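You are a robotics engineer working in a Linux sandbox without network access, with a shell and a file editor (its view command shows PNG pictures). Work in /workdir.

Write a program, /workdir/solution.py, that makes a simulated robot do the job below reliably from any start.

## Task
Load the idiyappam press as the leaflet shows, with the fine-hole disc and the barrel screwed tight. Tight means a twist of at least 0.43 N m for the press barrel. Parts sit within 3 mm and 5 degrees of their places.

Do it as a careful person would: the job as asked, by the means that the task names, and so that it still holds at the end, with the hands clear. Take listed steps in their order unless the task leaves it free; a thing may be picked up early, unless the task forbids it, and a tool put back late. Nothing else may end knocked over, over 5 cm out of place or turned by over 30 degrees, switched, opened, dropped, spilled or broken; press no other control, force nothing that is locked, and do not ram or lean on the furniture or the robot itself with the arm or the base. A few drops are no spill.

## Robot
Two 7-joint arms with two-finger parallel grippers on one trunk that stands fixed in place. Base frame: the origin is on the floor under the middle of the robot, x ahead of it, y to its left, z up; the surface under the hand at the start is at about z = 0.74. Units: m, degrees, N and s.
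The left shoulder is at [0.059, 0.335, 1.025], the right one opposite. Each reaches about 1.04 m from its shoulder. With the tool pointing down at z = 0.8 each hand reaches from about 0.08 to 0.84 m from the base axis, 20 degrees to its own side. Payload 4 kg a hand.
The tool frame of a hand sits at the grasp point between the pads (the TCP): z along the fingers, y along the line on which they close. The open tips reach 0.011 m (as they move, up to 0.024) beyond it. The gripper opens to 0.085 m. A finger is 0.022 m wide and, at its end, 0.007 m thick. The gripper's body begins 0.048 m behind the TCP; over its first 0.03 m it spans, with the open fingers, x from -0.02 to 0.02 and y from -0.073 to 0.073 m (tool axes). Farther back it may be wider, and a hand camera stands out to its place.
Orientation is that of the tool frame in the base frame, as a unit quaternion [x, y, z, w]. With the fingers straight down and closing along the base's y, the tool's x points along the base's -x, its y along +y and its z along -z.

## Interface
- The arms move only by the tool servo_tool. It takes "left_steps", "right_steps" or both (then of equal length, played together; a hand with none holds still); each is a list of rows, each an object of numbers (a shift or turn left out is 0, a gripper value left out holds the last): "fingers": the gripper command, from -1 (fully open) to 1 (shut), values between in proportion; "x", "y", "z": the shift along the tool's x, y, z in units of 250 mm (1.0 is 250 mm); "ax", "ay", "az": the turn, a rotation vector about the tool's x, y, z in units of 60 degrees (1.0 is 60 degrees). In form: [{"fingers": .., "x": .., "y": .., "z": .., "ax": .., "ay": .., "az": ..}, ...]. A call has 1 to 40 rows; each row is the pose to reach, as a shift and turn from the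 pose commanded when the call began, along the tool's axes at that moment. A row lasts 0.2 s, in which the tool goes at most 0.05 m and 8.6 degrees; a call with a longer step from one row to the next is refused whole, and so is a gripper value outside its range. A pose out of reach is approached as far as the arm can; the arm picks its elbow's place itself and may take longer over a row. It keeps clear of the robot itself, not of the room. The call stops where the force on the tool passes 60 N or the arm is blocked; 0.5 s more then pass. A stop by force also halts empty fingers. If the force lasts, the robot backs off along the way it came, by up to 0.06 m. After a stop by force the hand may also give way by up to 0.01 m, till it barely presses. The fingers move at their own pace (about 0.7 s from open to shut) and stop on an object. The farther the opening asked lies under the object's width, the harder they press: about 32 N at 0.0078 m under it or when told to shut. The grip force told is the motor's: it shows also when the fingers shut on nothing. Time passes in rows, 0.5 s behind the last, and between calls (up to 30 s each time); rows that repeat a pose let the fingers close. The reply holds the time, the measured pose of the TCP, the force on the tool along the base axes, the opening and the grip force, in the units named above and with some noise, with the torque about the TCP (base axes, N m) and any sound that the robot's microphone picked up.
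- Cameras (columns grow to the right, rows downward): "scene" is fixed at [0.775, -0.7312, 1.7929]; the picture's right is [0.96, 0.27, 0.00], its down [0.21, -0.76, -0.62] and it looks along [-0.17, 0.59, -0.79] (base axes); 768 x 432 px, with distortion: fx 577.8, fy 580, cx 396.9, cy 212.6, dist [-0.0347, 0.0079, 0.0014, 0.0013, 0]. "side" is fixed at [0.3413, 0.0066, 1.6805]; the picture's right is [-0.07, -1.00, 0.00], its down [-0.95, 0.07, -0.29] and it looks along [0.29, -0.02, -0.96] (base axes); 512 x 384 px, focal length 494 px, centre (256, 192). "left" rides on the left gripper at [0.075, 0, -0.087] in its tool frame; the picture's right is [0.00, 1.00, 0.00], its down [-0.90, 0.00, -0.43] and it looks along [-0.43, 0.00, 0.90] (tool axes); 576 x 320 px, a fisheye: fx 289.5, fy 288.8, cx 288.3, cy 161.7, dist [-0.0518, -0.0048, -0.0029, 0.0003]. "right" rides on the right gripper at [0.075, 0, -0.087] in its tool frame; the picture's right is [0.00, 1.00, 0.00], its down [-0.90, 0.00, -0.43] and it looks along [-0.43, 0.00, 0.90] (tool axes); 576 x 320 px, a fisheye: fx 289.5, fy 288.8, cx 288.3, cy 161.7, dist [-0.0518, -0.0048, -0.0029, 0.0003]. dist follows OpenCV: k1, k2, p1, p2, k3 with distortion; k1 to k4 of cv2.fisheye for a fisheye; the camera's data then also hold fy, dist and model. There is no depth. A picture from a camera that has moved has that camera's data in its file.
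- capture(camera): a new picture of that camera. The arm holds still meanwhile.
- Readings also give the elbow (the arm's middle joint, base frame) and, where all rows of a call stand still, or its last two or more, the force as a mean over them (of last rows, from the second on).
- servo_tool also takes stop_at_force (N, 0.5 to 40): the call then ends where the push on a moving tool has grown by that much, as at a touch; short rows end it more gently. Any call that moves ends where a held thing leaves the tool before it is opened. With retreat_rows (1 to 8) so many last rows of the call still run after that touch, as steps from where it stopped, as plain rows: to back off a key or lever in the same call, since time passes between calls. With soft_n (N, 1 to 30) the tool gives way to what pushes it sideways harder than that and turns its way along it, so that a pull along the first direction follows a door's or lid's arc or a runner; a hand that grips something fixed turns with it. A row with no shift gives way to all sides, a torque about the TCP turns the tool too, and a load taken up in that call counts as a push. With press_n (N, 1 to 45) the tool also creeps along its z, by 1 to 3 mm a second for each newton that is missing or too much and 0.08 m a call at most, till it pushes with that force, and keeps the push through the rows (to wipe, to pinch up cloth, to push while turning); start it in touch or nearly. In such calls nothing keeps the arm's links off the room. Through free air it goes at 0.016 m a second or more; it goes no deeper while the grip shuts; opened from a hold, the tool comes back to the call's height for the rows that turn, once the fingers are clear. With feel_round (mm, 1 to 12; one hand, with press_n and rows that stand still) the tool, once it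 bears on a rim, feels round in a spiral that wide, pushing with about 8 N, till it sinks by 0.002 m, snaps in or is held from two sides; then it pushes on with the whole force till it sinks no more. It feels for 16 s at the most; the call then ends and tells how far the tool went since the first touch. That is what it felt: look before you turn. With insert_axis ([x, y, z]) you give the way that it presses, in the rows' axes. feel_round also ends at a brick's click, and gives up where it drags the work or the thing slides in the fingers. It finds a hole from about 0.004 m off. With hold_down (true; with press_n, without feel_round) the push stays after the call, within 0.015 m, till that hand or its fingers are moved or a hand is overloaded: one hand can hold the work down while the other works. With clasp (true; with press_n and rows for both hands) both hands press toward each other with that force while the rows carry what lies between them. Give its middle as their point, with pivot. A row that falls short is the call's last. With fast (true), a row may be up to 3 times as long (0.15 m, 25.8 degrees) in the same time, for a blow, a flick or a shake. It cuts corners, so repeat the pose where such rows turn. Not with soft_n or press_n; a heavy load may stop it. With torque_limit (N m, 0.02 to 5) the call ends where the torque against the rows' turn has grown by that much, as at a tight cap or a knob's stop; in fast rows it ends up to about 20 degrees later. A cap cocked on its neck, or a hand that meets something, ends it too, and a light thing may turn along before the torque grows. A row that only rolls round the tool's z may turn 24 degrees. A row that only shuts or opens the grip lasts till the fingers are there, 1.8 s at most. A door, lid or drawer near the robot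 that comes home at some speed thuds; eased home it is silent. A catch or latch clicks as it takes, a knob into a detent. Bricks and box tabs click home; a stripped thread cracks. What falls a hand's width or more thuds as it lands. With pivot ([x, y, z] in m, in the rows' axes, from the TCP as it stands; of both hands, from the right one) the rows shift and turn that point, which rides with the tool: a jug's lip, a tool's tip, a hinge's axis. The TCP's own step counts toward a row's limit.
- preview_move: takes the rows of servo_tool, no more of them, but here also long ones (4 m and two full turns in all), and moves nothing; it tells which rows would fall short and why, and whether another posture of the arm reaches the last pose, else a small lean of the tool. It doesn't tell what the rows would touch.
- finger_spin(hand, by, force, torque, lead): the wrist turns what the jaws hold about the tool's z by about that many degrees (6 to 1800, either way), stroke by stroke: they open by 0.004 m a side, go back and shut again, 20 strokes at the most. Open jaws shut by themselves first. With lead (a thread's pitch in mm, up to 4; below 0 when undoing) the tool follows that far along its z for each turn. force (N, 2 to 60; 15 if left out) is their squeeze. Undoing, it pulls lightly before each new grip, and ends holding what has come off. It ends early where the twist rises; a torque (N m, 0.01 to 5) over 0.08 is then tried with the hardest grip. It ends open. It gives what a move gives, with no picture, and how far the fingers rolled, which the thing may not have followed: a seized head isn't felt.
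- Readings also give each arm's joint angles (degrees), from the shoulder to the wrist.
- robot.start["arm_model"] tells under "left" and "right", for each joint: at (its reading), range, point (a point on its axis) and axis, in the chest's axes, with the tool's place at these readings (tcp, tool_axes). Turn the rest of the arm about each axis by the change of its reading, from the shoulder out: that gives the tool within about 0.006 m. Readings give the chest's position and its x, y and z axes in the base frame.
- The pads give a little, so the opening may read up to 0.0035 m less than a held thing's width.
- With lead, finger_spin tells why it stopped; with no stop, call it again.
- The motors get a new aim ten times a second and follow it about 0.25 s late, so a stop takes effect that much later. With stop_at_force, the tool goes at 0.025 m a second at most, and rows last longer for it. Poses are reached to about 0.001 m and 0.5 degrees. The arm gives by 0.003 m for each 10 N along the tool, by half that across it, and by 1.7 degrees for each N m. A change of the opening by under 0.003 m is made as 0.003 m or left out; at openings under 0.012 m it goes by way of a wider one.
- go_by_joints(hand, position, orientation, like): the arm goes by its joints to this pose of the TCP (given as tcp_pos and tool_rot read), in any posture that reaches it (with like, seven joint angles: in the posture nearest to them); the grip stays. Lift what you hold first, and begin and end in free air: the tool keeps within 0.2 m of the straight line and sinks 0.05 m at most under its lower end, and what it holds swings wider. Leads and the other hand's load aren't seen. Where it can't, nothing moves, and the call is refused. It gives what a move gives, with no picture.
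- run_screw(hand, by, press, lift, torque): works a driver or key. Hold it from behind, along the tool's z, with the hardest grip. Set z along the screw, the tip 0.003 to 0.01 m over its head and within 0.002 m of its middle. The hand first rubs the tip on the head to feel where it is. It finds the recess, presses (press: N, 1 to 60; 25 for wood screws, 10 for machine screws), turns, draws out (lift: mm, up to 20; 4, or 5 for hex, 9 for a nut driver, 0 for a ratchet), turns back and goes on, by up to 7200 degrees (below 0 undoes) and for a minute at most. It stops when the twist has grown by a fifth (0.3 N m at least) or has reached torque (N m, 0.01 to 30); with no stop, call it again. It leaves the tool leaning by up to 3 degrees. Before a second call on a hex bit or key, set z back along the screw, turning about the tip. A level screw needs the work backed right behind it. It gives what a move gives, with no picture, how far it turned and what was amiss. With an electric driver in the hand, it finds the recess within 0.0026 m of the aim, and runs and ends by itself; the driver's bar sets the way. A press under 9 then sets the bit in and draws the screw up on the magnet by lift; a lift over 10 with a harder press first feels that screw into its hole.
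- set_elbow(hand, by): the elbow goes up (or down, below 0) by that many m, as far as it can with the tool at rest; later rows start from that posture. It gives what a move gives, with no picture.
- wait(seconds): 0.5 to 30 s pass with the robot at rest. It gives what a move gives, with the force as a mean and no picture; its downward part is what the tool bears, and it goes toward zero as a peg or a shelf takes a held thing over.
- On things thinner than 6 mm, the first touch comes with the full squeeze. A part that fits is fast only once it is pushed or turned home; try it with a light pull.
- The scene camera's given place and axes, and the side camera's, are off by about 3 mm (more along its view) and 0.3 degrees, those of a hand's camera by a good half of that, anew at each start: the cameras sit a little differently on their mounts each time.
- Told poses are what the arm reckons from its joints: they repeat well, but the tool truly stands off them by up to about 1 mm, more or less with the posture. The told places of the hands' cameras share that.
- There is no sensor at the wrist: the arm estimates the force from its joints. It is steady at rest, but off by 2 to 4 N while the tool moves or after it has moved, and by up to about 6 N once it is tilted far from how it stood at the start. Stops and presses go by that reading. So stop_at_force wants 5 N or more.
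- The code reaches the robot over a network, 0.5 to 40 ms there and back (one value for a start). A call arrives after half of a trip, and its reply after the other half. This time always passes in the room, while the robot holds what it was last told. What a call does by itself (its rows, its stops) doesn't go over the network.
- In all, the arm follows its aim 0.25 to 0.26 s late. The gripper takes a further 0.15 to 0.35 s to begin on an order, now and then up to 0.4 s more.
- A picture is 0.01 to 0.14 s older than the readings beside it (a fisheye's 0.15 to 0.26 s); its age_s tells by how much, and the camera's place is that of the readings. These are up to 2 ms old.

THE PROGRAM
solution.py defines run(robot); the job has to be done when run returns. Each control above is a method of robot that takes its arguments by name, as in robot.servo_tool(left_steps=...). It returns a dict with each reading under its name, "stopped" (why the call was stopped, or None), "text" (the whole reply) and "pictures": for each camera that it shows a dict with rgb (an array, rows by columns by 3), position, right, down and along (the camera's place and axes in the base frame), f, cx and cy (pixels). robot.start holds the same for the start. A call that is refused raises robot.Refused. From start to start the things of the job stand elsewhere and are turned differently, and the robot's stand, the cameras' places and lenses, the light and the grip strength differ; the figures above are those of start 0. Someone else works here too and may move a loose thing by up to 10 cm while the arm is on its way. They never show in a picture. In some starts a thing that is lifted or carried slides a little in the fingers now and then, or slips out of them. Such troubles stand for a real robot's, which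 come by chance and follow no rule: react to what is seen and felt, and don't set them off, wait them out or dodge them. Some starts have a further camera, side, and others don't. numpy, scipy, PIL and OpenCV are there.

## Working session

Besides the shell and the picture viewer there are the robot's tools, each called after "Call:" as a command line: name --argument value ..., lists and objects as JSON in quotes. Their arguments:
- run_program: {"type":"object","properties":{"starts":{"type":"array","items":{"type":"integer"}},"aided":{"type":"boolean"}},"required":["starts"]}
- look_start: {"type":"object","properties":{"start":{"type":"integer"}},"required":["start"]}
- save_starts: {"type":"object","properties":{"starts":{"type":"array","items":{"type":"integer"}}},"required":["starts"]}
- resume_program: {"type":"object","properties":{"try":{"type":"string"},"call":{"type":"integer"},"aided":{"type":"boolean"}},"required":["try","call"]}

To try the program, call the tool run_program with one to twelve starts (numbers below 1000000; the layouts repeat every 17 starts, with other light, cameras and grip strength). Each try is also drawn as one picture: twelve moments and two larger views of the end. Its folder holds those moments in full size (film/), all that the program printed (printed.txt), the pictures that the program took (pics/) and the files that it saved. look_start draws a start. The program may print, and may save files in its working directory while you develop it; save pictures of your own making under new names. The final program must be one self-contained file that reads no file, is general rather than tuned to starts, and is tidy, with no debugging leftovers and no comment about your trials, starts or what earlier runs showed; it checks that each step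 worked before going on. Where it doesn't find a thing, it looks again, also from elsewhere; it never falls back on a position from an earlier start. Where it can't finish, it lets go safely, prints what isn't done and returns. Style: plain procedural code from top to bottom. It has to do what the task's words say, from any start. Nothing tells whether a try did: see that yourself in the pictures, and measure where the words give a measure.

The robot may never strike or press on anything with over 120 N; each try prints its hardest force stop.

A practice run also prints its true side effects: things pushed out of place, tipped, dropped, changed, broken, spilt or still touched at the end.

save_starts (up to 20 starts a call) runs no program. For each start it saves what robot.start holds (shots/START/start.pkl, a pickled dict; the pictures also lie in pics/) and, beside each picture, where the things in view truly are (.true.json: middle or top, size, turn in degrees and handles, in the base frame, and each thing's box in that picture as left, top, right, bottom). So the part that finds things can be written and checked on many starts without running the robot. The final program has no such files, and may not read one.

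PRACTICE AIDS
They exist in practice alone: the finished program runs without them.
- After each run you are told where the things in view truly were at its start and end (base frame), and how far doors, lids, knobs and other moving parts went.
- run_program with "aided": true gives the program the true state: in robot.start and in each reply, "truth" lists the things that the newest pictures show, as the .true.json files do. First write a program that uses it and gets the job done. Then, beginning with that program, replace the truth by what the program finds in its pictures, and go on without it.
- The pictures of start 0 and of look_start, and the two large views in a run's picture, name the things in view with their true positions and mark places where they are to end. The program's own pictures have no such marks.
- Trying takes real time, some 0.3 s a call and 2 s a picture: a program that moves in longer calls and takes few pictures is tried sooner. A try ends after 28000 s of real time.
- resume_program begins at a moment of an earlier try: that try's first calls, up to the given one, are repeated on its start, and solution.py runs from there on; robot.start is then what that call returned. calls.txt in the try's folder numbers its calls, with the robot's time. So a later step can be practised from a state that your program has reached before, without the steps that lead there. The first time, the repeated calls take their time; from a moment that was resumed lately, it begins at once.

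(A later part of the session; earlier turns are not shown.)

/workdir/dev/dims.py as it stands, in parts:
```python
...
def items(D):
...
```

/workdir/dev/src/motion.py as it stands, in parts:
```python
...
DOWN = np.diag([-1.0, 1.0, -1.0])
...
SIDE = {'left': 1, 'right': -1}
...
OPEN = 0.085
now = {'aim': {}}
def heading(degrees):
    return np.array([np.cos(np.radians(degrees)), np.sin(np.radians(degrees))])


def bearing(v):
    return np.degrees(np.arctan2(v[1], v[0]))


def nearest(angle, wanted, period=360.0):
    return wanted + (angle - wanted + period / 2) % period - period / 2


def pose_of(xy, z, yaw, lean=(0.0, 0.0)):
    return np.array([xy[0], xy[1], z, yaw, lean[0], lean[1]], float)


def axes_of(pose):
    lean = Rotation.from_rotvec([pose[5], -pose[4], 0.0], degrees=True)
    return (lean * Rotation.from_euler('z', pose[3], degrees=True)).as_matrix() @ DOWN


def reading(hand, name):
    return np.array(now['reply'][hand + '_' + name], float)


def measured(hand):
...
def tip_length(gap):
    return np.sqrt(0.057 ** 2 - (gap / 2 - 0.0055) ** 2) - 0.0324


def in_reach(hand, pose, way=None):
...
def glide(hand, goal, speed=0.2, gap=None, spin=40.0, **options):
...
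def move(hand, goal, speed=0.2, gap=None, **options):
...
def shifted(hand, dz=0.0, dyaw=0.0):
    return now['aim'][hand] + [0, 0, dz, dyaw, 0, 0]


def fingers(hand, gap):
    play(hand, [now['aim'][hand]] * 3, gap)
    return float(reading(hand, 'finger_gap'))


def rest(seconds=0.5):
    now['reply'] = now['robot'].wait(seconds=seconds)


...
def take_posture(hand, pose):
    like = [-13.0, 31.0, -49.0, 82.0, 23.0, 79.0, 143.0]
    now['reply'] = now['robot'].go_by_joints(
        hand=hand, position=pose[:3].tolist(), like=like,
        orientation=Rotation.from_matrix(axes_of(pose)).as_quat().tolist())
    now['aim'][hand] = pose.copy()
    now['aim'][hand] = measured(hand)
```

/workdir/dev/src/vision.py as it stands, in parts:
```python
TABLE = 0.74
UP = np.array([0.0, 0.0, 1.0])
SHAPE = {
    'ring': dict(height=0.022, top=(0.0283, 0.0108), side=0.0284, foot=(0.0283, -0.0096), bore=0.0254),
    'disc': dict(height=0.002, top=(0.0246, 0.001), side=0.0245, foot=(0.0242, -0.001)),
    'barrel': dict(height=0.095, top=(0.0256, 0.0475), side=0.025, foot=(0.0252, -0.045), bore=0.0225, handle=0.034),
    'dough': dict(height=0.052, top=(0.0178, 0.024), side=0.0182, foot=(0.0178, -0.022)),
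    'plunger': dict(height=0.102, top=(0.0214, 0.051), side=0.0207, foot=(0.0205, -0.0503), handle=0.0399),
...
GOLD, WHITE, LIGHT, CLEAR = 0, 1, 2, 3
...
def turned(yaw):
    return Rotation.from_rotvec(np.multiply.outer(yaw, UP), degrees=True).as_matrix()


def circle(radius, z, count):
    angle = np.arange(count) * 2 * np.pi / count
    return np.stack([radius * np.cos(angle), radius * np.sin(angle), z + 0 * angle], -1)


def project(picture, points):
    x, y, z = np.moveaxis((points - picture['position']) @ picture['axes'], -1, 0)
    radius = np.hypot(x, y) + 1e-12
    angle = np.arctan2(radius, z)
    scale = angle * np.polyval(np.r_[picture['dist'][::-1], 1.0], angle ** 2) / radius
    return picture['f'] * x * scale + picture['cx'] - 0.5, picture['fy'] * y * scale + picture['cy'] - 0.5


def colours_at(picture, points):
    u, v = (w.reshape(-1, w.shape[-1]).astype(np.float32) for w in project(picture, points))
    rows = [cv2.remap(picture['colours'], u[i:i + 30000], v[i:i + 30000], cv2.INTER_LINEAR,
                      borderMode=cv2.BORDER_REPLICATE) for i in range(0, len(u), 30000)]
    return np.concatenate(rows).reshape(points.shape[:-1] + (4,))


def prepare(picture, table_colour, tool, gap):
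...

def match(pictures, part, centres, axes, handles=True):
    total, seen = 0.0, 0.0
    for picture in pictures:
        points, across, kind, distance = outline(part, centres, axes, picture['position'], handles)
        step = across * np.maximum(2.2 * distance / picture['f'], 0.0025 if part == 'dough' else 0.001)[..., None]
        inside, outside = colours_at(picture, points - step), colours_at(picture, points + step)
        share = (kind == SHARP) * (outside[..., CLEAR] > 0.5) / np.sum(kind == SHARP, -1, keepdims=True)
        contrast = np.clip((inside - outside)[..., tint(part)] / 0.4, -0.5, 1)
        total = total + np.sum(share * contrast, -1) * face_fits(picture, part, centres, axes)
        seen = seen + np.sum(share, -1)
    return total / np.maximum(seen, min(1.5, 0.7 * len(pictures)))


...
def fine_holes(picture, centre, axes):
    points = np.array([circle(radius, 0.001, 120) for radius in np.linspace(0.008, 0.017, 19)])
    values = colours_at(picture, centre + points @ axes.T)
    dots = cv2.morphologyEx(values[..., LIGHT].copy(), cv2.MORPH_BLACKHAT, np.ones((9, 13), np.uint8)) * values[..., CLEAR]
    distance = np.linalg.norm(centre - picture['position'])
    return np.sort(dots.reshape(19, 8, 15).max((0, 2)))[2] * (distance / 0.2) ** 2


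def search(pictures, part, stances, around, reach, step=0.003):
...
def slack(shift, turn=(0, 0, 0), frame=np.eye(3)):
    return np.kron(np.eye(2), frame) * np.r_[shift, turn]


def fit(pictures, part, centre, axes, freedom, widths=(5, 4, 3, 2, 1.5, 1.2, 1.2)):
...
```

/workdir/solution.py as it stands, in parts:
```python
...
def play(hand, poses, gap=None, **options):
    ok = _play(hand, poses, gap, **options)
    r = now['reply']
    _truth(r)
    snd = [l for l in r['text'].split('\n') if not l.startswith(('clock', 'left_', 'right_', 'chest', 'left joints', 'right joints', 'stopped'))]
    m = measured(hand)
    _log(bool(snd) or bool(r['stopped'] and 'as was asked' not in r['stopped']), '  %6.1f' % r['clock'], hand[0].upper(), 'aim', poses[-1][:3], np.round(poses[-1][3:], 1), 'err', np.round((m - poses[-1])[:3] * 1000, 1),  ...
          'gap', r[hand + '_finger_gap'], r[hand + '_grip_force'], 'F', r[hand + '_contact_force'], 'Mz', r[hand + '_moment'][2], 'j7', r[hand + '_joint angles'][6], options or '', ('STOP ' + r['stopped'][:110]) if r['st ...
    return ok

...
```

```bash
cd /workdir/dev; cat > src/job.py <<'E'

# ---------------------------------------------------------------- finding the parts

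STANDING = np.eye(3)
FLOORS = {'ring': (TABLE,), 'disc': (0.756, 0.742), 'barrel': (0.743,), 'dough': (0.743,), 'plunger': (0.743,), 'press': (0.747,)}
SURVEY = ((0.50, 0.12, 1.00), (0.63, 0.22, 1.04), (0.55, 0.28, 1.08), (0.60, 0.12, 1.10))
SEEN = 0.68


def look(hand):
    picture = dict(now['robot'].capture(camera=hand)['pictures'][hand])
    tool = measured(hand)
    picture['axes'] = np.array([picture['right'], picture['down'], picture['along']], float).T
    picture['position'] = picture['position'] + axes_of(tool) @ now['mount'][hand]
    if hand not in now['table colour']:
        strip = np.stack(np.meshgrid(np.linspace(0.42, 0.47, 8), np.linspace(-0.1, 0.2, 30) * SIDE[hand], [TABLE]), -1)
        u, v = (w.round().astype(int).ravel() for w in project(picture, strip))
        height, width = picture['rgb'].shape[:2]
        now['table colour'][hand] = np.median(picture['rgb'][v.clip(0, height - 1), u.clip(0, width - 1)], 0)
    return prepare(picture, now['table colour'][hand], tool, float(reading(hand, 'finger_gap')))


def standing(part):
    return [(floor + SHAPE[part]['height'] / 2, STANDING) for floor in FLOORS[part]]


def recognise(pictures, part, reach, stances=None, rise=0.003):
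    """Update the part's place from the pictures; tell whether it was seen within reach of its last place."""
    last_centre, last_axes = now['place'][part]
    twist = 5 if 'handle' in SHAPE[part] else 0
    best = None
    for _, centre, axes in search(pictures, part, stances or [(last_centre[2], last_axes)], last_centre, reach)[:6]:
        centre, axes = fit(pictures, part, centre, axes, slack((0.01, 0.01, rise), (0, 0, twist)))
        score = match(pictures, part, centre, axes)
        if score < SEEN:
            continue
        if part == 'disc':
            if any(np.linalg.norm((centre - spare)[:2]) < 0.015 for spare in now['spares']) and reach > 0.05:
                continue
            score = np.mean([fine_holes(picture, centre, axes) for picture in pictures])
            if score < 0.17 and reach < 0.05:
                continue
        if best is None or score > best[0]:
            best = score, centre, axes
    if best:
        now['place'][part] = best[1:]
        now['pictures'] = pictures
    return best is not None


def survey():
    middle = np.array([0.6, 0.0, TABLE])
    pictures, missing = [], ['ring', 'disc', 'barrel', 'dough', 'plunger']
    for x, y, z in SURVEY:
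        for hand in SIDE:
            move(hand, pose_of((x, y * SIDE[hand]), z, 0), gap=OPEN)
            pictures.append(look(hand))
        if len(pictures) < 4:
            continue
        for part in list(missing):
            now['place'][part] = middle, STANDING
            if recognise(pictures[-4:], part, 0.45, standing(part)[:1]):
                missing.remove(part)
        if not missing:
            break
    if missing:
        raise RuntimeError('not found: ' + ', '.join(missing))
    disc = now['place']['disc'][0]
    now['spares'] = [centre for score, centre, _ in search(pictures[-4:], 'disc', standing('disc')[:1], disc, 0.25)
                     if score > 0.85 and np.linalg.norm(centre - disc) > 0.03]
    return pictures[:2]


def hunt(hand, part):
    """Look round the part's last place from several sides."""
    last = now['place'][part][0]
    pictures = []
    for dx, dy, z, reach in ((0.02, 0.0, 0.97, 0), (-0.02, 0.06, 1.0, 0.14), (0.04, -0.06, 1.02, 0.2),
                             (-0.08, 0.0, 1.05, 0.3), (0.0, 0.12, 1.08, 0.4), (0.0, -0.12, 1.08, 0.4)):
        xy = np.clip(last[0] + dx, 0.45, 0.66), last[1] + dy
        travel(hand, pose_of(xy, z, 10 * SIDE[hand]))
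        pictures = pictures[-1:] + [look(hand)]
        if reach and recognise(pictures, part, reach, standing(part)):
            return
    raise RuntimeError(f'the {part} is not to be found')


def view(hand, part, yaw, gap=None, aside=0.0):
    """Take a picture from where the camera looks nearly straight down on the part."""
    centre = now['place'][part][0]
    z = max(0.885, centre[2] + SHAPE[part]['height'] / 2 + 0.05)
    travel(hand, pose_of(centre[:2] + 0.035 * heading(yaw) + aside * heading(yaw + 90), z, yaw), gap)
    return look(hand)


def find(hand, part, yaw=None, gap=None):
    for _ in range(4):
        picture = view(hand, part, grasp_pose(hand, part)[3] if yaw is None else yaw, gap)
        if recognise([picture], part, 0.015):
            return picture
        hunt(hand, part)
    raise RuntimeError(f'the {part} cannot be made out')


def calibrate(hand, yaws):
    """Work out how the hand's camera sits on its mount from views of the ring out of opposite directions."""
    for _ in range(3):
        find(hand, 'ring', yaws[0], OPEN)
        centre = now['place']['ring'][0] * [1, 1, 0] + (TABLE + 0.011) * UP
        rows, places = [], []
        for yaw, aside in ((yaws[0], 0.06), (yaws[0], -0.06), (yaws[1], 0.06), (yaws[1], -0.06)):
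            travel(hand, pose_of(centre[:2] + 0.03 * heading(yaw) + aside * heading(yaw + 90), 0.83, yaw), height=0.83)
            picture = look(hand)
            seen = fit([picture], 'ring', centre, STANDING, slack((0.01, 0.01, 0)), (8, 6, 4, 3, 2, 1.5, 1.2, 1.2))[0]
            sight = seen - picture['position']
            onto_table = np.eye(3)[:2] - np.outer(sight[:2] / sight[2], UP)
            rows.append(np.hstack([np.eye(2), -onto_table @ axes_of(measured(hand))]))
            places.append(seen[:2])
        solution = np.linalg.lstsq(np.vstack(rows), np.concatenate(places), rcond=None)[0]
        misfit = np.abs(np.vstack(rows) @ solution - np.concatenate(places)).max()
        note('calibrate', hand, solution, misfit)
        if misfit < 0.001:
            now['mount'][hand] = now['mount'][hand] + solution[2:]
            now['place']['ring'] = np.r_[solution[:2], centre[2]], STANDING
            return
    raise RuntimeError(f'the {hand} camera cannot be checked')


# ---------------------------------------------------------------- keeping clear of things

GRIP = {
    'ring': dict(depth=-0.0015, open=OPEN, shut=0.0, width=0.058, yaw=30, hand=None),
    'disc': dict(depth=-0.0165, open=0.070, shut=0.044, width=0.049, yaw=80, hand='left'),
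    'barrel': dict(depth=0.017, open=0.080, shut=0.0, width=0.050, yaw=60, hand='left'),
    'dough': dict(depth=-0.001, open=0.045, shut=None, width=0.034, yaw=30, hand='right'),
    'plunger': dict(depth=0.017, open=0.075, shut=0.0, width=0.042, yaw=60, hand='right'),
}
HANDLE_OFFSET = 32
YAW_RANGE = 290
CARRY_HEIGHT = 0.764


def surface(part, centre, axes):
    shape = SHAPE[part]
    heights = np.linspace(-0.5, 0.5, 2 + int(shape['height'] / 0.02)) * shape['height']
    points = [circle(shape['side'], z, 16) for z in heights]
    if 'handle' in shape:
        points += [circle(0.006, x, 4)[:, ::-1] + shape['handle'] * UP for x in np.linspace(-0.075, 0.075, 16)]
    return centre + np.vstack(points) @ axes.T


def obstacles(*left_out):
    clouds = [surface(part, *place) for part, place in now['place'].items() if part not in left_out]
    return np.vstack(clouds + [surface('disc', spare, STANDING) for spare in now['spares']] + [np.zeros((1, 3))])


def room(pose, gap, points, held=None):
    """Least distance of the points from the hand coming down to this pose, and from the part that it carries."""
    x, y, z = ((points - pose[:3]) @ axes_of(pose)).T
    y, tip = np.abs(y), tip_length(gap)
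    boxes = ((0.0, 0.011, gap / 2 + 0.012, tip), (0.0, 0.02, gap / 2 + 0.033, tip - 0.042),
             (0.0, 0.022, 0.064 + gap / 9, -0.048), (0.03, 0.07, 0.04, -0.065))
    least = min(np.linalg.norm(np.maximum([np.abs(x - middle) - half_x, y - half_y, z - end], 0), axis=0).min()
                for middle, half_x, half_y, end in boxes)
    if held:
        offset, frame = now['held']
        x, y, z = ((points - pose[:3] - axes_of(pose) @ offset) @ axes_of(pose) @ frame).T
        least = min(least, np.hypot(x, y).min() - SHAPE[held]['side'])
        if 'handle' in SHAPE[held]:
            beyond = [np.abs(x) - 0.075, np.abs(y) - 0.006, SHAPE[held]['handle'] - 0.03 - z]
            least = min(least, np.linalg.norm(np.maximum(beyond, 0), axis=0).min())
    return least


def grasp_pose(hand, part, near_yaw=None):
    centre, axes = now['place'][part]
    grip = GRIP[part]
    wanted = grip['yaw'] * SIDE[hand] if near_yaw is None else near_yaw
    if 'handle' in SHAPE[part]:
        yaws = bearing(axes[:2, 0]) + np.add.outer(np.arange(-540, 541, 180), [-HANDLE_OFFSET, HANDLE_OFFSET]).ravel()
    else:
        yaws = wanted + np.arange(-180, 181, 10)
    poses = [in_reach(hand, pose_of(centre, centre[2] + SHAPE[part]['height'] / 2 - grip['depth'], yaw))
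             for yaw in yaws if 0 <= yaw * SIDE[hand] <= YAW_RANGE]
    points = obstacles(part)
    weight = 0.00005 if near_yaw is None else 0.0002
    return max(poses, key=lambda pose: min(room(pose, grip['open'], points), 0.018) - weight * abs(pose[3] - wanted))


def travel(hand, goal, gap=None, height=0.885):
    """Go up, across and down to the goal."""
    start = now['aim'][hand]
    if 'plunger' in now['loaded']:
        height = max(height, 0.95)
    if start[2] < height - 0.002:
        move(hand, in_reach(hand, pose_of(start, height, start[3])))
    if abs(goal[3] - start[3]) > 60 and not np.any(now['aim'][hand][4:].round()):
        glide(hand, shifted(hand, dyaw=goal[3] - now['aim'][hand][3]), spin=110)
    if goal[2] < height:
        glide(hand, in_reach(hand, pose_of(goal, height, goal[3])), gap=gap)
    move(hand, in_reach(hand, goal), gap=gap)


def park(hand):
    travel(hand, pose_of((0.42, 0.32 * SIDE[hand]), 0.98, 30 * SIDE[hand]))


def hand_for(part):
    y = now['place'][part][0][1]
    hand = GRIP[part]['hand']
    if hand is None or y * SIDE[hand] < -0.12:
        hand = 'left' if y > 0 else 'right'
    other = 'right' if hand == 'left' else 'left'
    if now['aim'][other][1] * SIDE[other] < 0.31 or now['aim'][other][0] > 0.43:
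        park(other)
    return hand


# ---------------------------------------------------------------- picking and carrying

def set_dough_gap(hand):
    """Set the fingers a little under the dough's width, so that they slide on to it without squeezing."""
    wanted = order = GRIP['dough']['width']
    for _ in range(10):
        fingers(hand, wanted + 0.011)
        gap = fingers(hand, order)
        if abs(gap - wanted) < 0.00045 and abs(fingers(hand, gap + 0.001) - gap) < 0.0003:
            return True
        order += np.clip(0.6 * (wanted - gap), -0.001, 0.001)
    return False


def close_on(hand, part, pose):
    grip = GRIP[part]
    if part == 'dough':
        if not set_dough_gap(hand):
            return False
        glide(hand, pose, 0.012, stop_at_force=7)
        return measured(hand)[2] < pose[2] + 0.011
    if not move(hand, pose, stop_at_force=8):
        return False
    return abs(fingers(hand, grip['shut']) - grip['width']) < 0.003


def pick(hand, part):
    grip = GRIP[part]
    for _ in range(5):
        above = find(hand, part, gap=grip['open'])
        pose = grasp_pose(hand, part)
        top = now['place'][part][0][2] + SHAPE[part]['height'] / 2
        hover = in_reach(hand, pose_of(pose, top + 0.033, pose[3]))
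        travel(hand, hover, grip['open'])
        if not recognise([above, look(hand)], part, 0.008):
            continue
        pose = grasp_pose(hand, part, pose[3])
        note('grasp', part, pose)
        move(hand, in_reach(hand, pose_of(pose, top + 0.03, pose[3])))
        if close_on(hand, part, pose):
            centre, axes = now['place'][part]
            tool = measured(hand)
            offset, frame = axes_of(tool).T @ (centre - tool[:3]), axes_of(tool).T @ axes
            frame = Rotation.from_rotvec([np.arctan2(frame[1, 2], -frame[2, 2]), 0, 0]).inv().as_matrix() @ frame
            now['grip'] = now['held'] = offset * [1, 0, 1], frame
            if still_held(hand, part):
                return
        release(hand, grip['open'])
    raise RuntimeError(f'the {part} cannot be picked up')


def still_held(hand, part):
    """Measure how the part now sits in the fingers; tell whether it can be carried on."""
    picture, tool = look(hand), measured(hand)
    frame = axes_of(tool)
    offset, turn = now['grip']
    long = SHAPE[part]['height'] > 0.05
    trials = [(slide, tip, twist) for slide in np.arange(0, 0.04 if long else 0.005, 0.002)
              for tip in (np.arange(-30, 31, 3) if long else [0])
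              for twist in ((-8, -4, 0, 4, 8) if 'handle' in SHAPE[part] else [0])]
    slides, tips, twists = np.array(trials, float).T
    tipped = Rotation.from_rotvec(np.outer(tips, [0, 1, 0]), degrees=True).as_matrix()
    centres = tool[:3] + (tipped @ (offset + np.outer(slides, UP))[..., None])[..., 0] @ frame.T
    all_axes = frame @ tipped @ turn @ turned(twists)
    best = np.argmax(match([picture], part, centres, all_axes) - 2 * slides - 0.004 * (abs(tips) + abs(twists)))
    give = (0.5, 2, 3) if 'handle' in SHAPE[part] else (0.3, 1, 0)
    centre, axes = fit([picture], part, centres[best], all_axes[best], slack((0.002, 0.002, 0.002), give, frame), (3, 2, 1.5, 1.2, 1.2, 1.2))
    score = match([picture], part, centre, axes)
    note('held', part, centre, axes, score)
    now['pictures'] = [picture]
    if score < 0.55 or reading(hand, 'finger_gap') < GRIP[part]['width'] - 0.003:
        now['held'] = None
        return False
    now['held'] = frame.T @ (centre - tool[:3]), frame.T @ axes
    now['place'][part] = centre, axes
    return now['held'][0][2] - offset[2] < 0.011 and now['held'][1][:, 2] @ turn[:, 2] > np.cos(np.radians(9))


def foot_of(part):
    centre, axes = now['place'][part]
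    return centre - axes[:, 2] * SHAPE[part]['height'] / 2


def holding_pose(hand, part, xy, z, yaw):
    """The hand's pose that sets the held part upright with its foot at this place."""
    offset, frame = now['held']
    axis = axes_of(pose_of(xy, z, yaw)) @ frame[:, 2]
    lean = np.degrees(np.arctan2(axis[:2], axis[2]))
    pose = pose_of(xy, z, yaw, lean if np.linalg.norm(lean) > 0.7 else (0, 0))
    pose[:3] -= axes_of(pose) @ (offset - frame[:, 2] * SHAPE[part]['height'] / 2)
    return in_reach(hand, pose)


def route(hand, part, xy, z, yaw):
    """Waypoints (x, y, yaw) for the foot of the held part that lead round the other things."""
    start, goal = np.r_[foot_of(part)[:2], now['aim'][hand][3]], np.r_[xy, yaw]
    points, step = obstacles(part), 0.03 if SHAPE[part]['height'] > 0.05 else 0.06
    below = holding_pose(hand, part, xy, z, yaw)[2]
    shifts = sorted(((dx, dy) for dx in np.arange(-5, 6) * 0.03 for dy in np.arange(-5, 6) * 0.03), key=np.linalg.norm)
    best = None
    for shift in shifts:
        via = (start + goal) / 2 + np.r_[shift, 0]
        lengths = np.linalg.norm((via - start)[:2]), np.linalg.norm((goal - via)[:2])
        if not 0.38 < via[0] < 0.76 or (best and sum(lengths) > best[0]):
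            continue
        paths = [np.vstack([np.linspace(a, b, 1 + max(1, int(np.ceil(length / size))))[1:]
                            for a, b, length in ((start, via, lengths[0]), (via, goal, lengths[1]))]) for size in (0.01, step)]
        cramp = sum(max(0, 0.015 - room(pose_of(p, below, p[2]), GRIP[part]['width'], points, part)) for p in paths[0])
        if best is None or sum(lengths) + 10 * cramp < best[0]:
            best = sum(lengths) + 10 * cramp, paths[1]
    return best[1] if best else [goal]


def shift_held(hand, part, xy, z, yaw, speed=0.08):
    for _ in range(3):
        arrived = move(hand, holding_pose(hand, part, xy, z, yaw), speed)
        if not still_held(hand, part):
            return False
        if arrived:
            return True
    return False


def carry(hand, part, xy, yaw):
    """Carry the part low over the table, looking at it on the way."""
    z = CARRY_HEIGHT + (0.004 if part == 'disc' else 0)
    if foot_of(part)[2] < z + 0.03:
        if not shift_held(hand, part, foot_of(part)[:2], z, now['aim'][hand][3], 0.04):
            return False
    else:
        z = foot_of(part)[2]
    return all(shift_held(hand, part, point[:2], z, point[2]) for point in route(hand, part, xy, z, yaw))


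def lower(hand, part, xy, z, speed=0.01):
    """Lower the held part until it touches or its foot is at z; give the height that the foot has come to."""
    goal = holding_pose(hand, part, xy, z, now['aim'][hand][3])
    for _ in range(2):
        before = reading(hand, 'contact_force')[2]
        if glide(hand, goal, speed, stop_at_force=5) or reading(hand, 'contact_force')[2] > before + 3:
            break
    return z + measured(hand)[2] - goal[2]


def release(hand, gap, rise=0.045):
    fingers(hand, gap)
    now['held'] = None
    move(hand, in_reach(hand, shifted(hand, rise)), 0.06)


def put_down(hand, part):
    """After a slip: stand the part down where it is, if the fingers still have it."""
    if now['held']:
        foot = foot_of(part)
        move(hand, holding_pose(hand, part, foot[:2], foot[2] + 0.002, now['aim'][hand][3]), 0.03)
        z = lower(hand, part, foot[:2], TABLE - 0.002, 0.02)
        now['place'][part] = np.r_[foot[:2], z + SHAPE[part]['height'] / 2], turned(bearing(now['place'][part][1][:2, 0]))
    else:
        now['place'][part] = np.r_[now['aim'][hand][:2], standing(part)[-1][0]], turned(bearing(now['place'][part][1][:2, 0]))
    release(hand, GRIP[part]['width'] + 0.016)


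def bring_over(hand, part, target):
    """Bring the held part's foot just over the target's mouth."""
    for _ in range(3):
        centre, axes = now['place'][target]
        mouth = centre[2] + SHAPE[target]['height'] / 2 + (0.011 if part == 'disc' else 0.008)
        yaw = yaw_over(hand, part, target)
        beside = centre[:2] + (0.105 if target == 'press' else 0.085) * heading(yaw)
        if not (carry(hand, part, beside, yaw) and shift_held(hand, part, beside, mouth, yaw)):
            return False
        held = now['held']
        if not shift_held(hand, part, centre[:2] + 0.055 * heading(yaw), mouth, yaw):
            return False
        if recognise(now['pictures'], target, 0.012, rise=0.0):
            note('target', target)
            return move(hand, holding_pose(hand, part, now['place'][target][0], mouth, yaw_over(hand, part, target)), 0.05)
        hunt(hand, target)
        if not still_held(hand, part):
            return False
    return False


def yaw_over(hand, part, target):
    if part != 'plunger':
        return GRIP[part]['yaw'] * SIDE[hand]
    own = bearing((DOWN @ now['held'][1])[:2, 0])
    return nearest(bearing(now['place'][target][1][:2, 0]) - own, 90 * SIDE[hand], 180)


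# ---------------------------------------------------------------- the steps of the leaflet

def choose_spot(pictures):
    """A bare piece of the table that both hands reach well."""
    def bare(xy):
        ground = np.r_[xy, 0] + np.vstack([circle(radius, TABLE, 24) for radius in (0.02, 0.04, 0.06, 0.08)])
        values = np.array([colours_at(picture, ground) for picture in pictures])
        other = (np.abs(values[..., GOLD]) > 0.25) | (np.abs(values[..., WHITE]) > 0.35)
        return -np.mean(np.any(other & (values[..., CLEAR] > 0.5), 0)) - 2 * abs(xy[1])
    return max((np.array([0.45, y]) for y in np.linspace(-0.04, 0.04, 9)), key=bare)


def set_ring(spot):
    for _ in range(6):
        hand = hand_for('ring')
        pick(hand, 'ring')
        if carry(hand, 'ring', spot, now['aim'][hand][3]):
            lower(hand, 'ring', spot, TABLE - 0.003)
            now['place']['ring'] = np.r_[spot, TABLE + 0.011], STANDING
            release(hand, OPEN)
        else:
            put_down(hand, 'ring')
        find(hand, 'ring', now['aim'][hand][3])
        if np.linalg.norm(now['place']['ring'][0][:2] - spot) < 0.012:
            return
    raise RuntimeError('the ring is not at the work place')


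def disc_in_ring(hand):
    picture = find(hand, 'ring', GRIP['disc']['yaw'] * SIDE[hand])
    seat = now['place']['ring'][0] * [1, 1, 0] + (TABLE + 0.005) * UP
    covered = np.median(colours_at(picture, seat + circle(0.01, 0, 24))[..., GOLD]) > 0.4
    note('disc in ring', covered, fine_holes(picture, seat, STANDING))
    return covered and fine_holes(picture, seat, STANDING) > 0.15


def load_disc():
    for _ in range(7):
        hand = hand_for('disc')
        pick(hand, 'disc')
        if bring_over(hand, 'disc', 'ring'):
            lower(hand, 'disc', now['place']['ring'][0], TABLE + 0.02, 0.005)
            glide(hand, shifted(hand, 0.001))
            release(hand, 0.056, 0.02)
        else:
            put_down(hand, 'disc')
        if np.linalg.norm((now['aim'][hand][:2] - now['place']['ring'][0][:2])) < 0.06 and disc_in_ring(hand):
            del now['place']['disc']
            return
    raise RuntimeError('the disc is not in the ring')


def set_barrel():
    for _ in range(7):
        hand = hand_for('barrel')
        pick(hand, 'barrel')
        if insert(hand, 'barrel', 'ring', TABLE + 0.006, TABLE + 0.016):
            centre = np.r_[now['place']['ring'][0][:2], TABLE + 0.0595]
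            now['place']['press'] = centre, turned(bearing((axes_of(now['aim'][hand]) @ now['held'][1])[:2, 0]))
            del now['place']['barrel'], now['place']['ring']
            release(hand, 0.07)
            return
        put_down(hand, 'barrel')
    raise RuntimeError('the barrel is not in the ring')


def insert(hand, part, target, deepest, deep_enough):
    """Lower the held part into the target; where it lands on the rim, measure again and try a little aside."""
    for attempt in range(4):
        if not bring_over(hand, part, target):
            return False
        above = now['aim'][hand].copy()
        for aside in [np.zeros(3)] + list(circle(0.0015, 0, 6) * (1 + attempt / 2)):
            xy = now['place'][target][0][:2] + aside[:2]
            move(hand, above + np.r_[aside, 0, 0, 0], 0.03)
            z = lower(hand, part, xy, deepest)
            note('lowered', part, z)
            if z < deep_enough:
                return True
            move(hand, pose_of(now['aim'][hand], above[2], above[3], above[4:]), 0.03)
            if not attempt:
                break
    return False


def regrip_barrel(near_yaw, depth):
    for _ in range(3):
        yaw = nearest(bearing(now['place']['press'][1][:2, 0]) - HANDLE_OFFSET, near_yaw, 180)
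        travel('left', pose_of(now['place']['press'][0], 0.88, yaw), 0.07, height=0.88)
        if not recognise([look('left')], 'press', 0.015, rise=0.0):
            hunt('left', 'press')
            continue
        note('target', 'press')
        centre, axes = now['place']['press']
        yaw = nearest(bearing(axes[:2, 0]) - HANDLE_OFFSET, yaw, 180)
        move('left', pose_of(centre, 0.87, yaw))
        if move('left', pose_of(centre, centre[2] + 0.0475 - depth, yaw), stop_at_force=10):
            if abs(fingers('left', 0) - GRIP['barrel']['width']) < 0.003:
                return
        release('left', 0.07)
    raise RuntimeError('the barrel cannot be gripped for screwing')


def let_go_of_barrel(z):
    fingers('left', 0.066)
    tool = now['aim']['left'] = measured('left')
    now['place']['press'] = np.r_[tool[:2], z], turned(tool[3] + HANDLE_OFFSET)
    move('left', pose_of(tool, 0.88, tool[3]), 0.1)


def run_down(most):
    """Turn the barrel down its thread, pressing so that the table holds the ring, until it sinks no more."""
    heights = []
    for _ in range(most):
        regrip_barrel(200, 0.026)
        start = now['aim']['left'][3]
        glide('left', shifted('left', dyaw=90 - start), spin=60, press_n=20)
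        height = measured('left')[2]
        let_go_of_barrel(np.clip(height - 0.017, TABLE + 0.0535, TABLE + 0.06))
        note('stroke', start, height)
        if start > 240:
            heights.append(height)
        if len(heights) > 2 and heights[-2] - heights[-1] < 0.0004 and height < 0.813:
            return


def tighten():
    """Hold the ring with the right hand and turn the barrel with the left; give the twist reached."""
    regrip_barrel(200, 0.019)
    glide('left', shifted('left', dyaw=265 - now['aim']['left'][3]))
    ring, way = measured('left')[:2], heading(80)
    approach = [pose_of((0.44, -0.2), 0.93, -100), pose_of(ring - 0.09 * way, 0.80, -100, 65 * way),
                pose_of(ring - 0.05 * way, 0.763, -100, 65 * way)]
    travel('right', approach[0], OPEN)
    move('right', approach[1])
    move('right', approach[2], 0.05)
    twist = 0.0
    if move('right', pose_of(ring - 0.005 * way, 0.762, -100, 65 * way), stop_at_force=10) and fingers('right', 0) > 0.054:
        rest(1.0)
        base = reading('left', 'moment')[2], reading('right', 'moment')[2]
        for _ in range(15):
            play('left', [shifted('left', dyaw=-2.0)] * 3)
            twist = max(twist, min(reading('left', 'moment')[2] - base[0], base[1] - reading('right', 'moment')[2]))
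            note('twist', twist)
            if twist > 0.75:
                break
        glide('left', shifted('left', dyaw=2.5 * twist))
    let_go_of_barrel(TABLE + 0.0535)
    move('left', shifted('left', 0.04))
    fingers('right', OPEN)
    for pose, speed in zip(approach[::-1], (0.05, 0.1, 0.0)):
        if speed:
            move('right', pose, speed)
    park('left')
    move('right', approach[0])
    return twist


def screw_barrel():
    hand_for_screwing = 'left'
    if now['aim']['right'][1] > -0.31:
        park('right')
    for strokes in (10, 3, 3):
        run_down(strokes)
        if tighten() > 0.6:
            return
        park('right')
    raise RuntimeError('the barrel is not tight')


def load_dough():
    for _ in range(7):
        hand = hand_for('dough')
        pick(hand, 'dough')
        if insert(hand, 'dough', 'press', TABLE + 0.0735 + 0.0, TABLE + 0.09):
            release(hand, 0.044)
            del now['place']['dough']
            return
        put_down(hand, 'dough')
    raise RuntimeError('the dough is not in the barrel')


def load_plunger():
    for _ in range(7):
        hand = hand_for('plunger')
        pick(hand, 'plunger')
        if insert(hand, 'plunger', 'press', TABLE + 0.0595, TABLE + 0.07):
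            now['place']['plunger'] = np.r_[now['place']['press'][0][:2], TABLE + 0.109], now['place']['press'][1]
            now['loaded'].append('plunger')
            release(hand, 0.06, 0.06)
            find(hand, 'plunger', now['aim'][hand][3])
            note('target', 'plunger')
            return hand
        put_down(hand, 'plunger')
    raise RuntimeError('the plunger is not in the barrel')


def job():
    for hand in SIDE:
        take_posture(hand, pose_of((0.52, 0.17 * SIDE[hand]), 1.0, 0))
    set_ring(choose_spot(survey()))
    park('left')
    calibrate('right', (-210, -30))
    park('right')
    calibrate('left', (260, 80))
    load_disc()
    set_barrel()
    screw_barrel()
    load_dough()
    park(load_plunger())


def run(robot):
    now.update(robot=robot, reply=robot.start, place={}, spares=[], loaded=[], held=None, mount={hand: np.zeros(3) for hand in SIDE})
    now['table colour'] = {}
    try:
        job()
    except RuntimeError as reason:
        print('Not done:', reason)
E
cat > src/hooks2.py <<'E'

# ---------------------------------------------------------------- development hooks
import pickle, sys, traceback
np.set_printoptions(suppress=True, linewidth=250, precision=4)
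DATA, TRUTH, FULL = [], {}, []
NAMES = {'press ring': 'ring', 'fine-hole disc': 'disc', 'press barrel': 'barrel', 'dough roll': 'dough', 'press plunger': 'plunger'}
_play, _look, _run, _print = play, look, run, print
def _log(loud, *a):
    FULL.append(' '.join(map(str, a)))
    if loud: _print(*a)
def print(*a): _log(True, *a)
def _truth(r):
    out = {NAMES.get(t['name'], t['name']): t for t in r.get('truth') or []}
    TRUTH.update(out); return out
def _stack(n=2):
    f = sys._getframe(n); out = []
    while f and f.f_code.co_name not in ('job', 'run'):
        if f.f_code.co_name not in ('glide', 'move', '<genexpr>', 'g'): out.append(f.f_code.co_name)
        f = f.f_back
    return '<'.join(out[:4])
def play(hand, poses, gap=None, **options):
    ok = _play(hand, poses, gap, **options)
    r = now['reply']; _truth(r); m = measured(hand)
    snd = [l for l in r['text'].split('\n') if l and not l.startswith(('clock', 'left_', 'right_', 'chest', 'left joints', 'right joints', 'stopped'))]
    _log(bool(snd) or bool(r['stopped'] and 'as was asked' not in r['stopped']), '  %6.1f' % r['clock'], hand[0].upper(), _stack(), poses[-1][:3], np.round(poses[-1][3:], 1), 'err', np.round((m - poses[-1])[:3] * 1000, 1), np.round((m - poses[-1])[3:], 1),
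          'gap', r[hand + '_finger_gap'], r[hand + '_grip_force'], 'F', r[hand + '_contact_force'], 'Mz', r[hand + '_moment'][2], options or '', ('STOP ' + r['stopped'][:110]) if r['stopped'] else '', snd or '')
    return ok
class _Robot:
    def __init__(self, robot): self.robot = robot; self.calls = 0
    def __getattr__(self, name):
        a = getattr(self.robot, name)
        if not callable(a): return a
        def g(**kw):
            r = a(**kw); self.calls += 1; self.last = _truth(r); return r
        return g
def look(hand):
    pic = _look(hand)
    d = {k: v for k, v in pic.items() if k not in ('rgb', 'colours')}
    d['png'] = cv2.imencode('.png', np.ascontiguousarray(pic['rgb'][:, :, ::-1]))[1]
    d.update(truth=now['robot'].last, all_truth=dict(TRUTH), hand=hand, tag=_stack(), pose=measured(hand), gap=float(reading(hand, 'finger_gap')), clock=now['reply']['clock'],
             T=now['table colour'][hand], mount=now['mount'][hand], grip=now.get('grip'), call=now['robot'].calls, state=pickle.dumps({k: v for k, v in now.items() if k not in ('robot', 'reply', 'pictures')}))
    DATA.append(d); _log(False, 'PIC', len(DATA) - 1, 'call', now['robot'].calls, d['tag'])
    return pic
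def _err(part, centre, axes, hand=None):
    t = TRUTH.get('barrel' if part == 'press' else part)
    tilt = np.degrees(np.arccos(min(1, axes[2, 2])))
    if not t: return '%s yaw %.1f tilt %.1f' % (centre, bearing(axes[:2, 0]), tilt)
    h = SHAPE[part]['height'] / 2
    return '%s err %s foot err %s yaw err %.1f tilt %.1f/%s' % (centre, np.round((centre - t['centre']) * 1000, 1), np.round((centre - axes[:, 2] * h - t['centre'])[:2] * 1000, 1), nearest(bearing(axes[:2, 0]) - t['yaw'], 0, 180) * ('handle' in SHAPE[part]), tilt, t['tilt'])
def note(what, *a):
    if what == 'held': _log(a[3] < 0.55, 'HELD', len(DATA) - 1, a[0], _err(*a[:3]), 'm %.2f' % a[3]); DATA[-1]['held'] = a
    elif what in ('grasp', 'target'): _log(False, what.upper(), len(DATA) - 1, a[0], _err(a[0], *now['place'][a[0]]), *a[1:])
    else: _log(False, what.upper(), *a)
def _loud(f):
    def g(*a, **k):
        _log(True, '%6.1f' % now['reply']['clock'], 'call', now['robot'].calls, f.__name__, *[x for x in a if isinstance(x, str)], 'from', _stack())
        return f(*a, **k)
    return g
hunt, put_down = _loud(hunt), _loud(put_down)
for _n in ('stand_up', 'pick_flat', 'settle_disc', 'line_up'):
    if _n in globals(): globals()[_n] = _loud(globals()[_n])
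def run(robot):
    _truth(robot.start)
    try:
        (globals().get('experiment') or _run)(_Robot(robot))
    except Exception as e:
        _log(True, traceback.format_exc()[-900:])
    _log(True, 'END %.0f s, %d calls, %d pictures' % (now['reply']['clock'], now['robot'].calls, len(DATA)))
    open('full.txt', 'w').write('\n'.join(FULL) + '\n')
    pickle.dump(DATA, open('data.pkl', 'wb'))
E
cat > build.sh <<'E'
#!/bin/bash
cd /workdir/dev/src; cat motion.py vision.py job.py hooks2.py $@ > /workdir/solution.py; python -m pyflakes /workdir/solution.py 2>/dev/null | head; python -c "exec(open('/workdir/solution.py').read())"
E
chmod +x build.sh; ./build.sh
```

```text
(no output)
```

Call:
run_program --starts '[0,7]' --aided true

```text
start 0: the program ran to its end; ended at 497 s after 368 calls; force stops 0; side effects: none; picture: runs/033_start0/film.png
truly, at the start (base frame, m): press ring middle [0.661, 0.002, 0.751], turned -84.0 degrees; fine-hole disc middle [0.603, 0.219, 0.757], turned -95.0 degrees; dough roll middle [0.621, -0.192, 0.77], turned -91.0 degrees; press plunger middle [0.72, -0.233, 0.795], turned -91.0 degrees; press barrel middle [0.707, 0.21, 0.791], turned -95.0 degrees; star disc middle [0.609, 0.289, 0.757], turned -95.0 degrees; slot disc middle [0.597, 0.149, 0.757], turned -95.0 degrees; blue tray middle [0.657, 0.214, 0.748], turned -95.0 degrees; green tray middle [0.675, -0.232, 0.745], turned -91.0 degrees
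truly, at the end (base frame, m): press ring middle [0.463, -0.003, 0.751], turned -47.0 degrees; fine-hole disc middle [0.464, -0.002, 0.745], turned -98.0 degrees; dough roll middle [0.463, -0.002, 0.772], turned -93.0 degrees; press plunger middle [0.463, -0.003, 0.849], turned -63.0 degrees; press barrel middle [0.463, -0.003, 0.794], turned -64.0 degrees; slot disc middle [0.597, 0.149, 0.757], turned -95.0 degrees; star disc middle [0.609, 0.289, 0.757], turned -95.0 degrees; green tray middle [0.675, -0.232, 0.745], turned -91.0 degrees; blue tray middle [0.658, 0.214, 0.748], turned -95.0 degrees; leaflet middle [0.918, -0.028, 0.873], turned -91.0 degrees
 so far: 2']
   482.9 R bring_over<insert<load_plunger [ 0.4641 -0.0035  0.9327] [-32.3  -0.7   0.3] err [ 0.1 -0.3  1.1] [ 0.   0.1 -0. ] gap 0.0416 31.8 F [-0.7, 0.0, -2.7] Mz -0.01   ['the left upper arm leant on something, up to 49 N', 'hardest press of base, trunk or arm so far: 58 N', 'stops so far: 2']
   483.8 R insert<load_plunger [ 0.4641 -0.0035  0.9327] [-32.3  -0.7   0.3] err [ 0.2 -0.3  1.2] [ 0.   0.1 -0. ] gap 0.0416 31.7 F [-0.8, 0.1, -2.8] Mz -0.02   ['the left upper arm leant on something, up to 48 N', 'hardest press of base, trunk or arm so far: 58 N', 'stops so far: 2']
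   489.6 R lower<insert<load_plunger [ 0.4641 -0.0035  0.8832] [-32.3  -0.7   0.3] err [-0.2  0.5  0.6] [ 0.   0.1 -0. ] gap 0.0416 31.4 F [-1.2, -0.4, -3.2] Mz -0.03 {'stop_at_force': 5}  ['the left upper arm leant on something, up to 49 N', 'hardest press of base, trunk or arm so far: 58 N', 'stops so far: 2']
   491.3 R fingers<release<load_plunger [ 0.4641 -0.0035  0.8832] [-32.3  -0.7   0.3] err [-0.2  0.2  0.9] [-0.   0.   0.1] gap 0.0604 0.0 F [-0.5, 0.3, -1.0] Mz -0.04   ['the left upper arm leant on something, up to 48 N', 'hardest press of base, trunk or arm so far: 58 N', 'stops so far: 2']
   493.2 R release<load_plunger [ 0.4641 -0.0035  0.9432] [-32.3  -0.7   0.3] err [0.  0.2 0.6] [-0.   0.   0.1] gap 0.0604 0.1 F [0.3, 0.3, -0.7] Mz 0.02   ['the left upper arm leant on something, up to 48 N', 'hardest press of base, trunk or arm so far: 58 N', 'stops so far: 2']
   494.1 R travel<view<find<load_plunger [ 0.4641 -0.0035  0.95  ] [-32.3   0.    0. ] err [-0.1  0.5  0.7] [ 0.  -0.1  0.1] gap 0.0604 0.1 F [-0.8, -0.3, -1.9] Mz -0.14   ['the left upper arm leant on something, up to 48 N', 'hardest press of base, trunk or arm so far: 58 N', 'stops so far: 2']
   495.1 R travel<view<find<load_plunger [ 0.4934 -0.0217  0.95  ] [-32.3   0.    0. ] err [0.1 0.  0.7] [ 0.  -0.2  0.3] gap 0.0604 0.1 F [0.0, -0.9, -0.9] Mz -0.01   ['the left upper arm leant on something, up to 48 N', 'hardest press of base, trunk or arm so far: 58 N', 'stops so far: 2']
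   496.8 R travel<park [ 0.42 -0.32  0.98] [-30.   0.   0.] err [ 70.8 297.9 -28.6] [-2.3 -0.1  0. ] gap 0.0604 0.1 F [1.2, -1.2, -1.6] Mz -0.02  STOP stopped in row 2 (left hand): the arm was blocked (upper arm on something outside); the commanded pose is now  ['the left upper arm leant on something, up to 57 N', 'hardest press of base, trunk or arm so far: 58 N', 'stops so far: 3']
END 497 s, 368 calls, 98 pictures

start 7: the program ran to its end; ended at 419 s after 309 calls; force stops 0; side effects: none; picture: runs/033_start7/film.png
truly, at the start (base frame, m): press ring middle [0.577, -0.037, 0.751], turned -115.0 degrees; fine-hole disc middle [0.556, 0.187, 0.757], turned -87.0 degrees; dough roll middle [0.564, -0.188, 0.77], turned -100.0 degrees; press plunger middle [0.656, -0.244, 0.795], turned -100.0 degrees; press barrel middle [0.66, 0.192, 0.791], turned -87.0 degrees; slot disc middle [0.559, 0.117, 0.757], turned -87.0 degrees; star disc middle [0.552, 0.257, 0.757], turned -87.0 degrees; blue tray middle [0.611, 0.19, 0.748], turned -87.0 degrees; green tray middle [0.612, -0.237, 0.745], turned -100.0 degrees
truly, at the end (base frame, m): press ring middle [0.454, -0.005, 0.751], turned 92.0 degrees; fine-hole disc middle [0.453, -0.005, 0.745], turned 143.0 degrees; dough roll middle [0.564, -0.188, 0.77], turned -98.0 degrees; press plunger middle [0.656, -0.244, 0.795], turned -100.0 degrees; press barrel middle [0.454, -0.005, 0.794], turned 106.0 degrees; green tray middle [0.612, -0.237, 0.745], turned -100.0 degrees; star disc middle [0.552, 0.257, 0.757], turned -87.0 degrees; slot disc middle [0.559, 0.117, 0.757], turned -87.0 degrees; blue tray middle [0.611, 0.19, 0.748], turned -87.0 degrees; leaflet middle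 [0.87, -0.032, 0.873], turned -91.0 degrees
Not done: the dough cannot be picked up
END 419 s, 309 calls, 68 pictures
```

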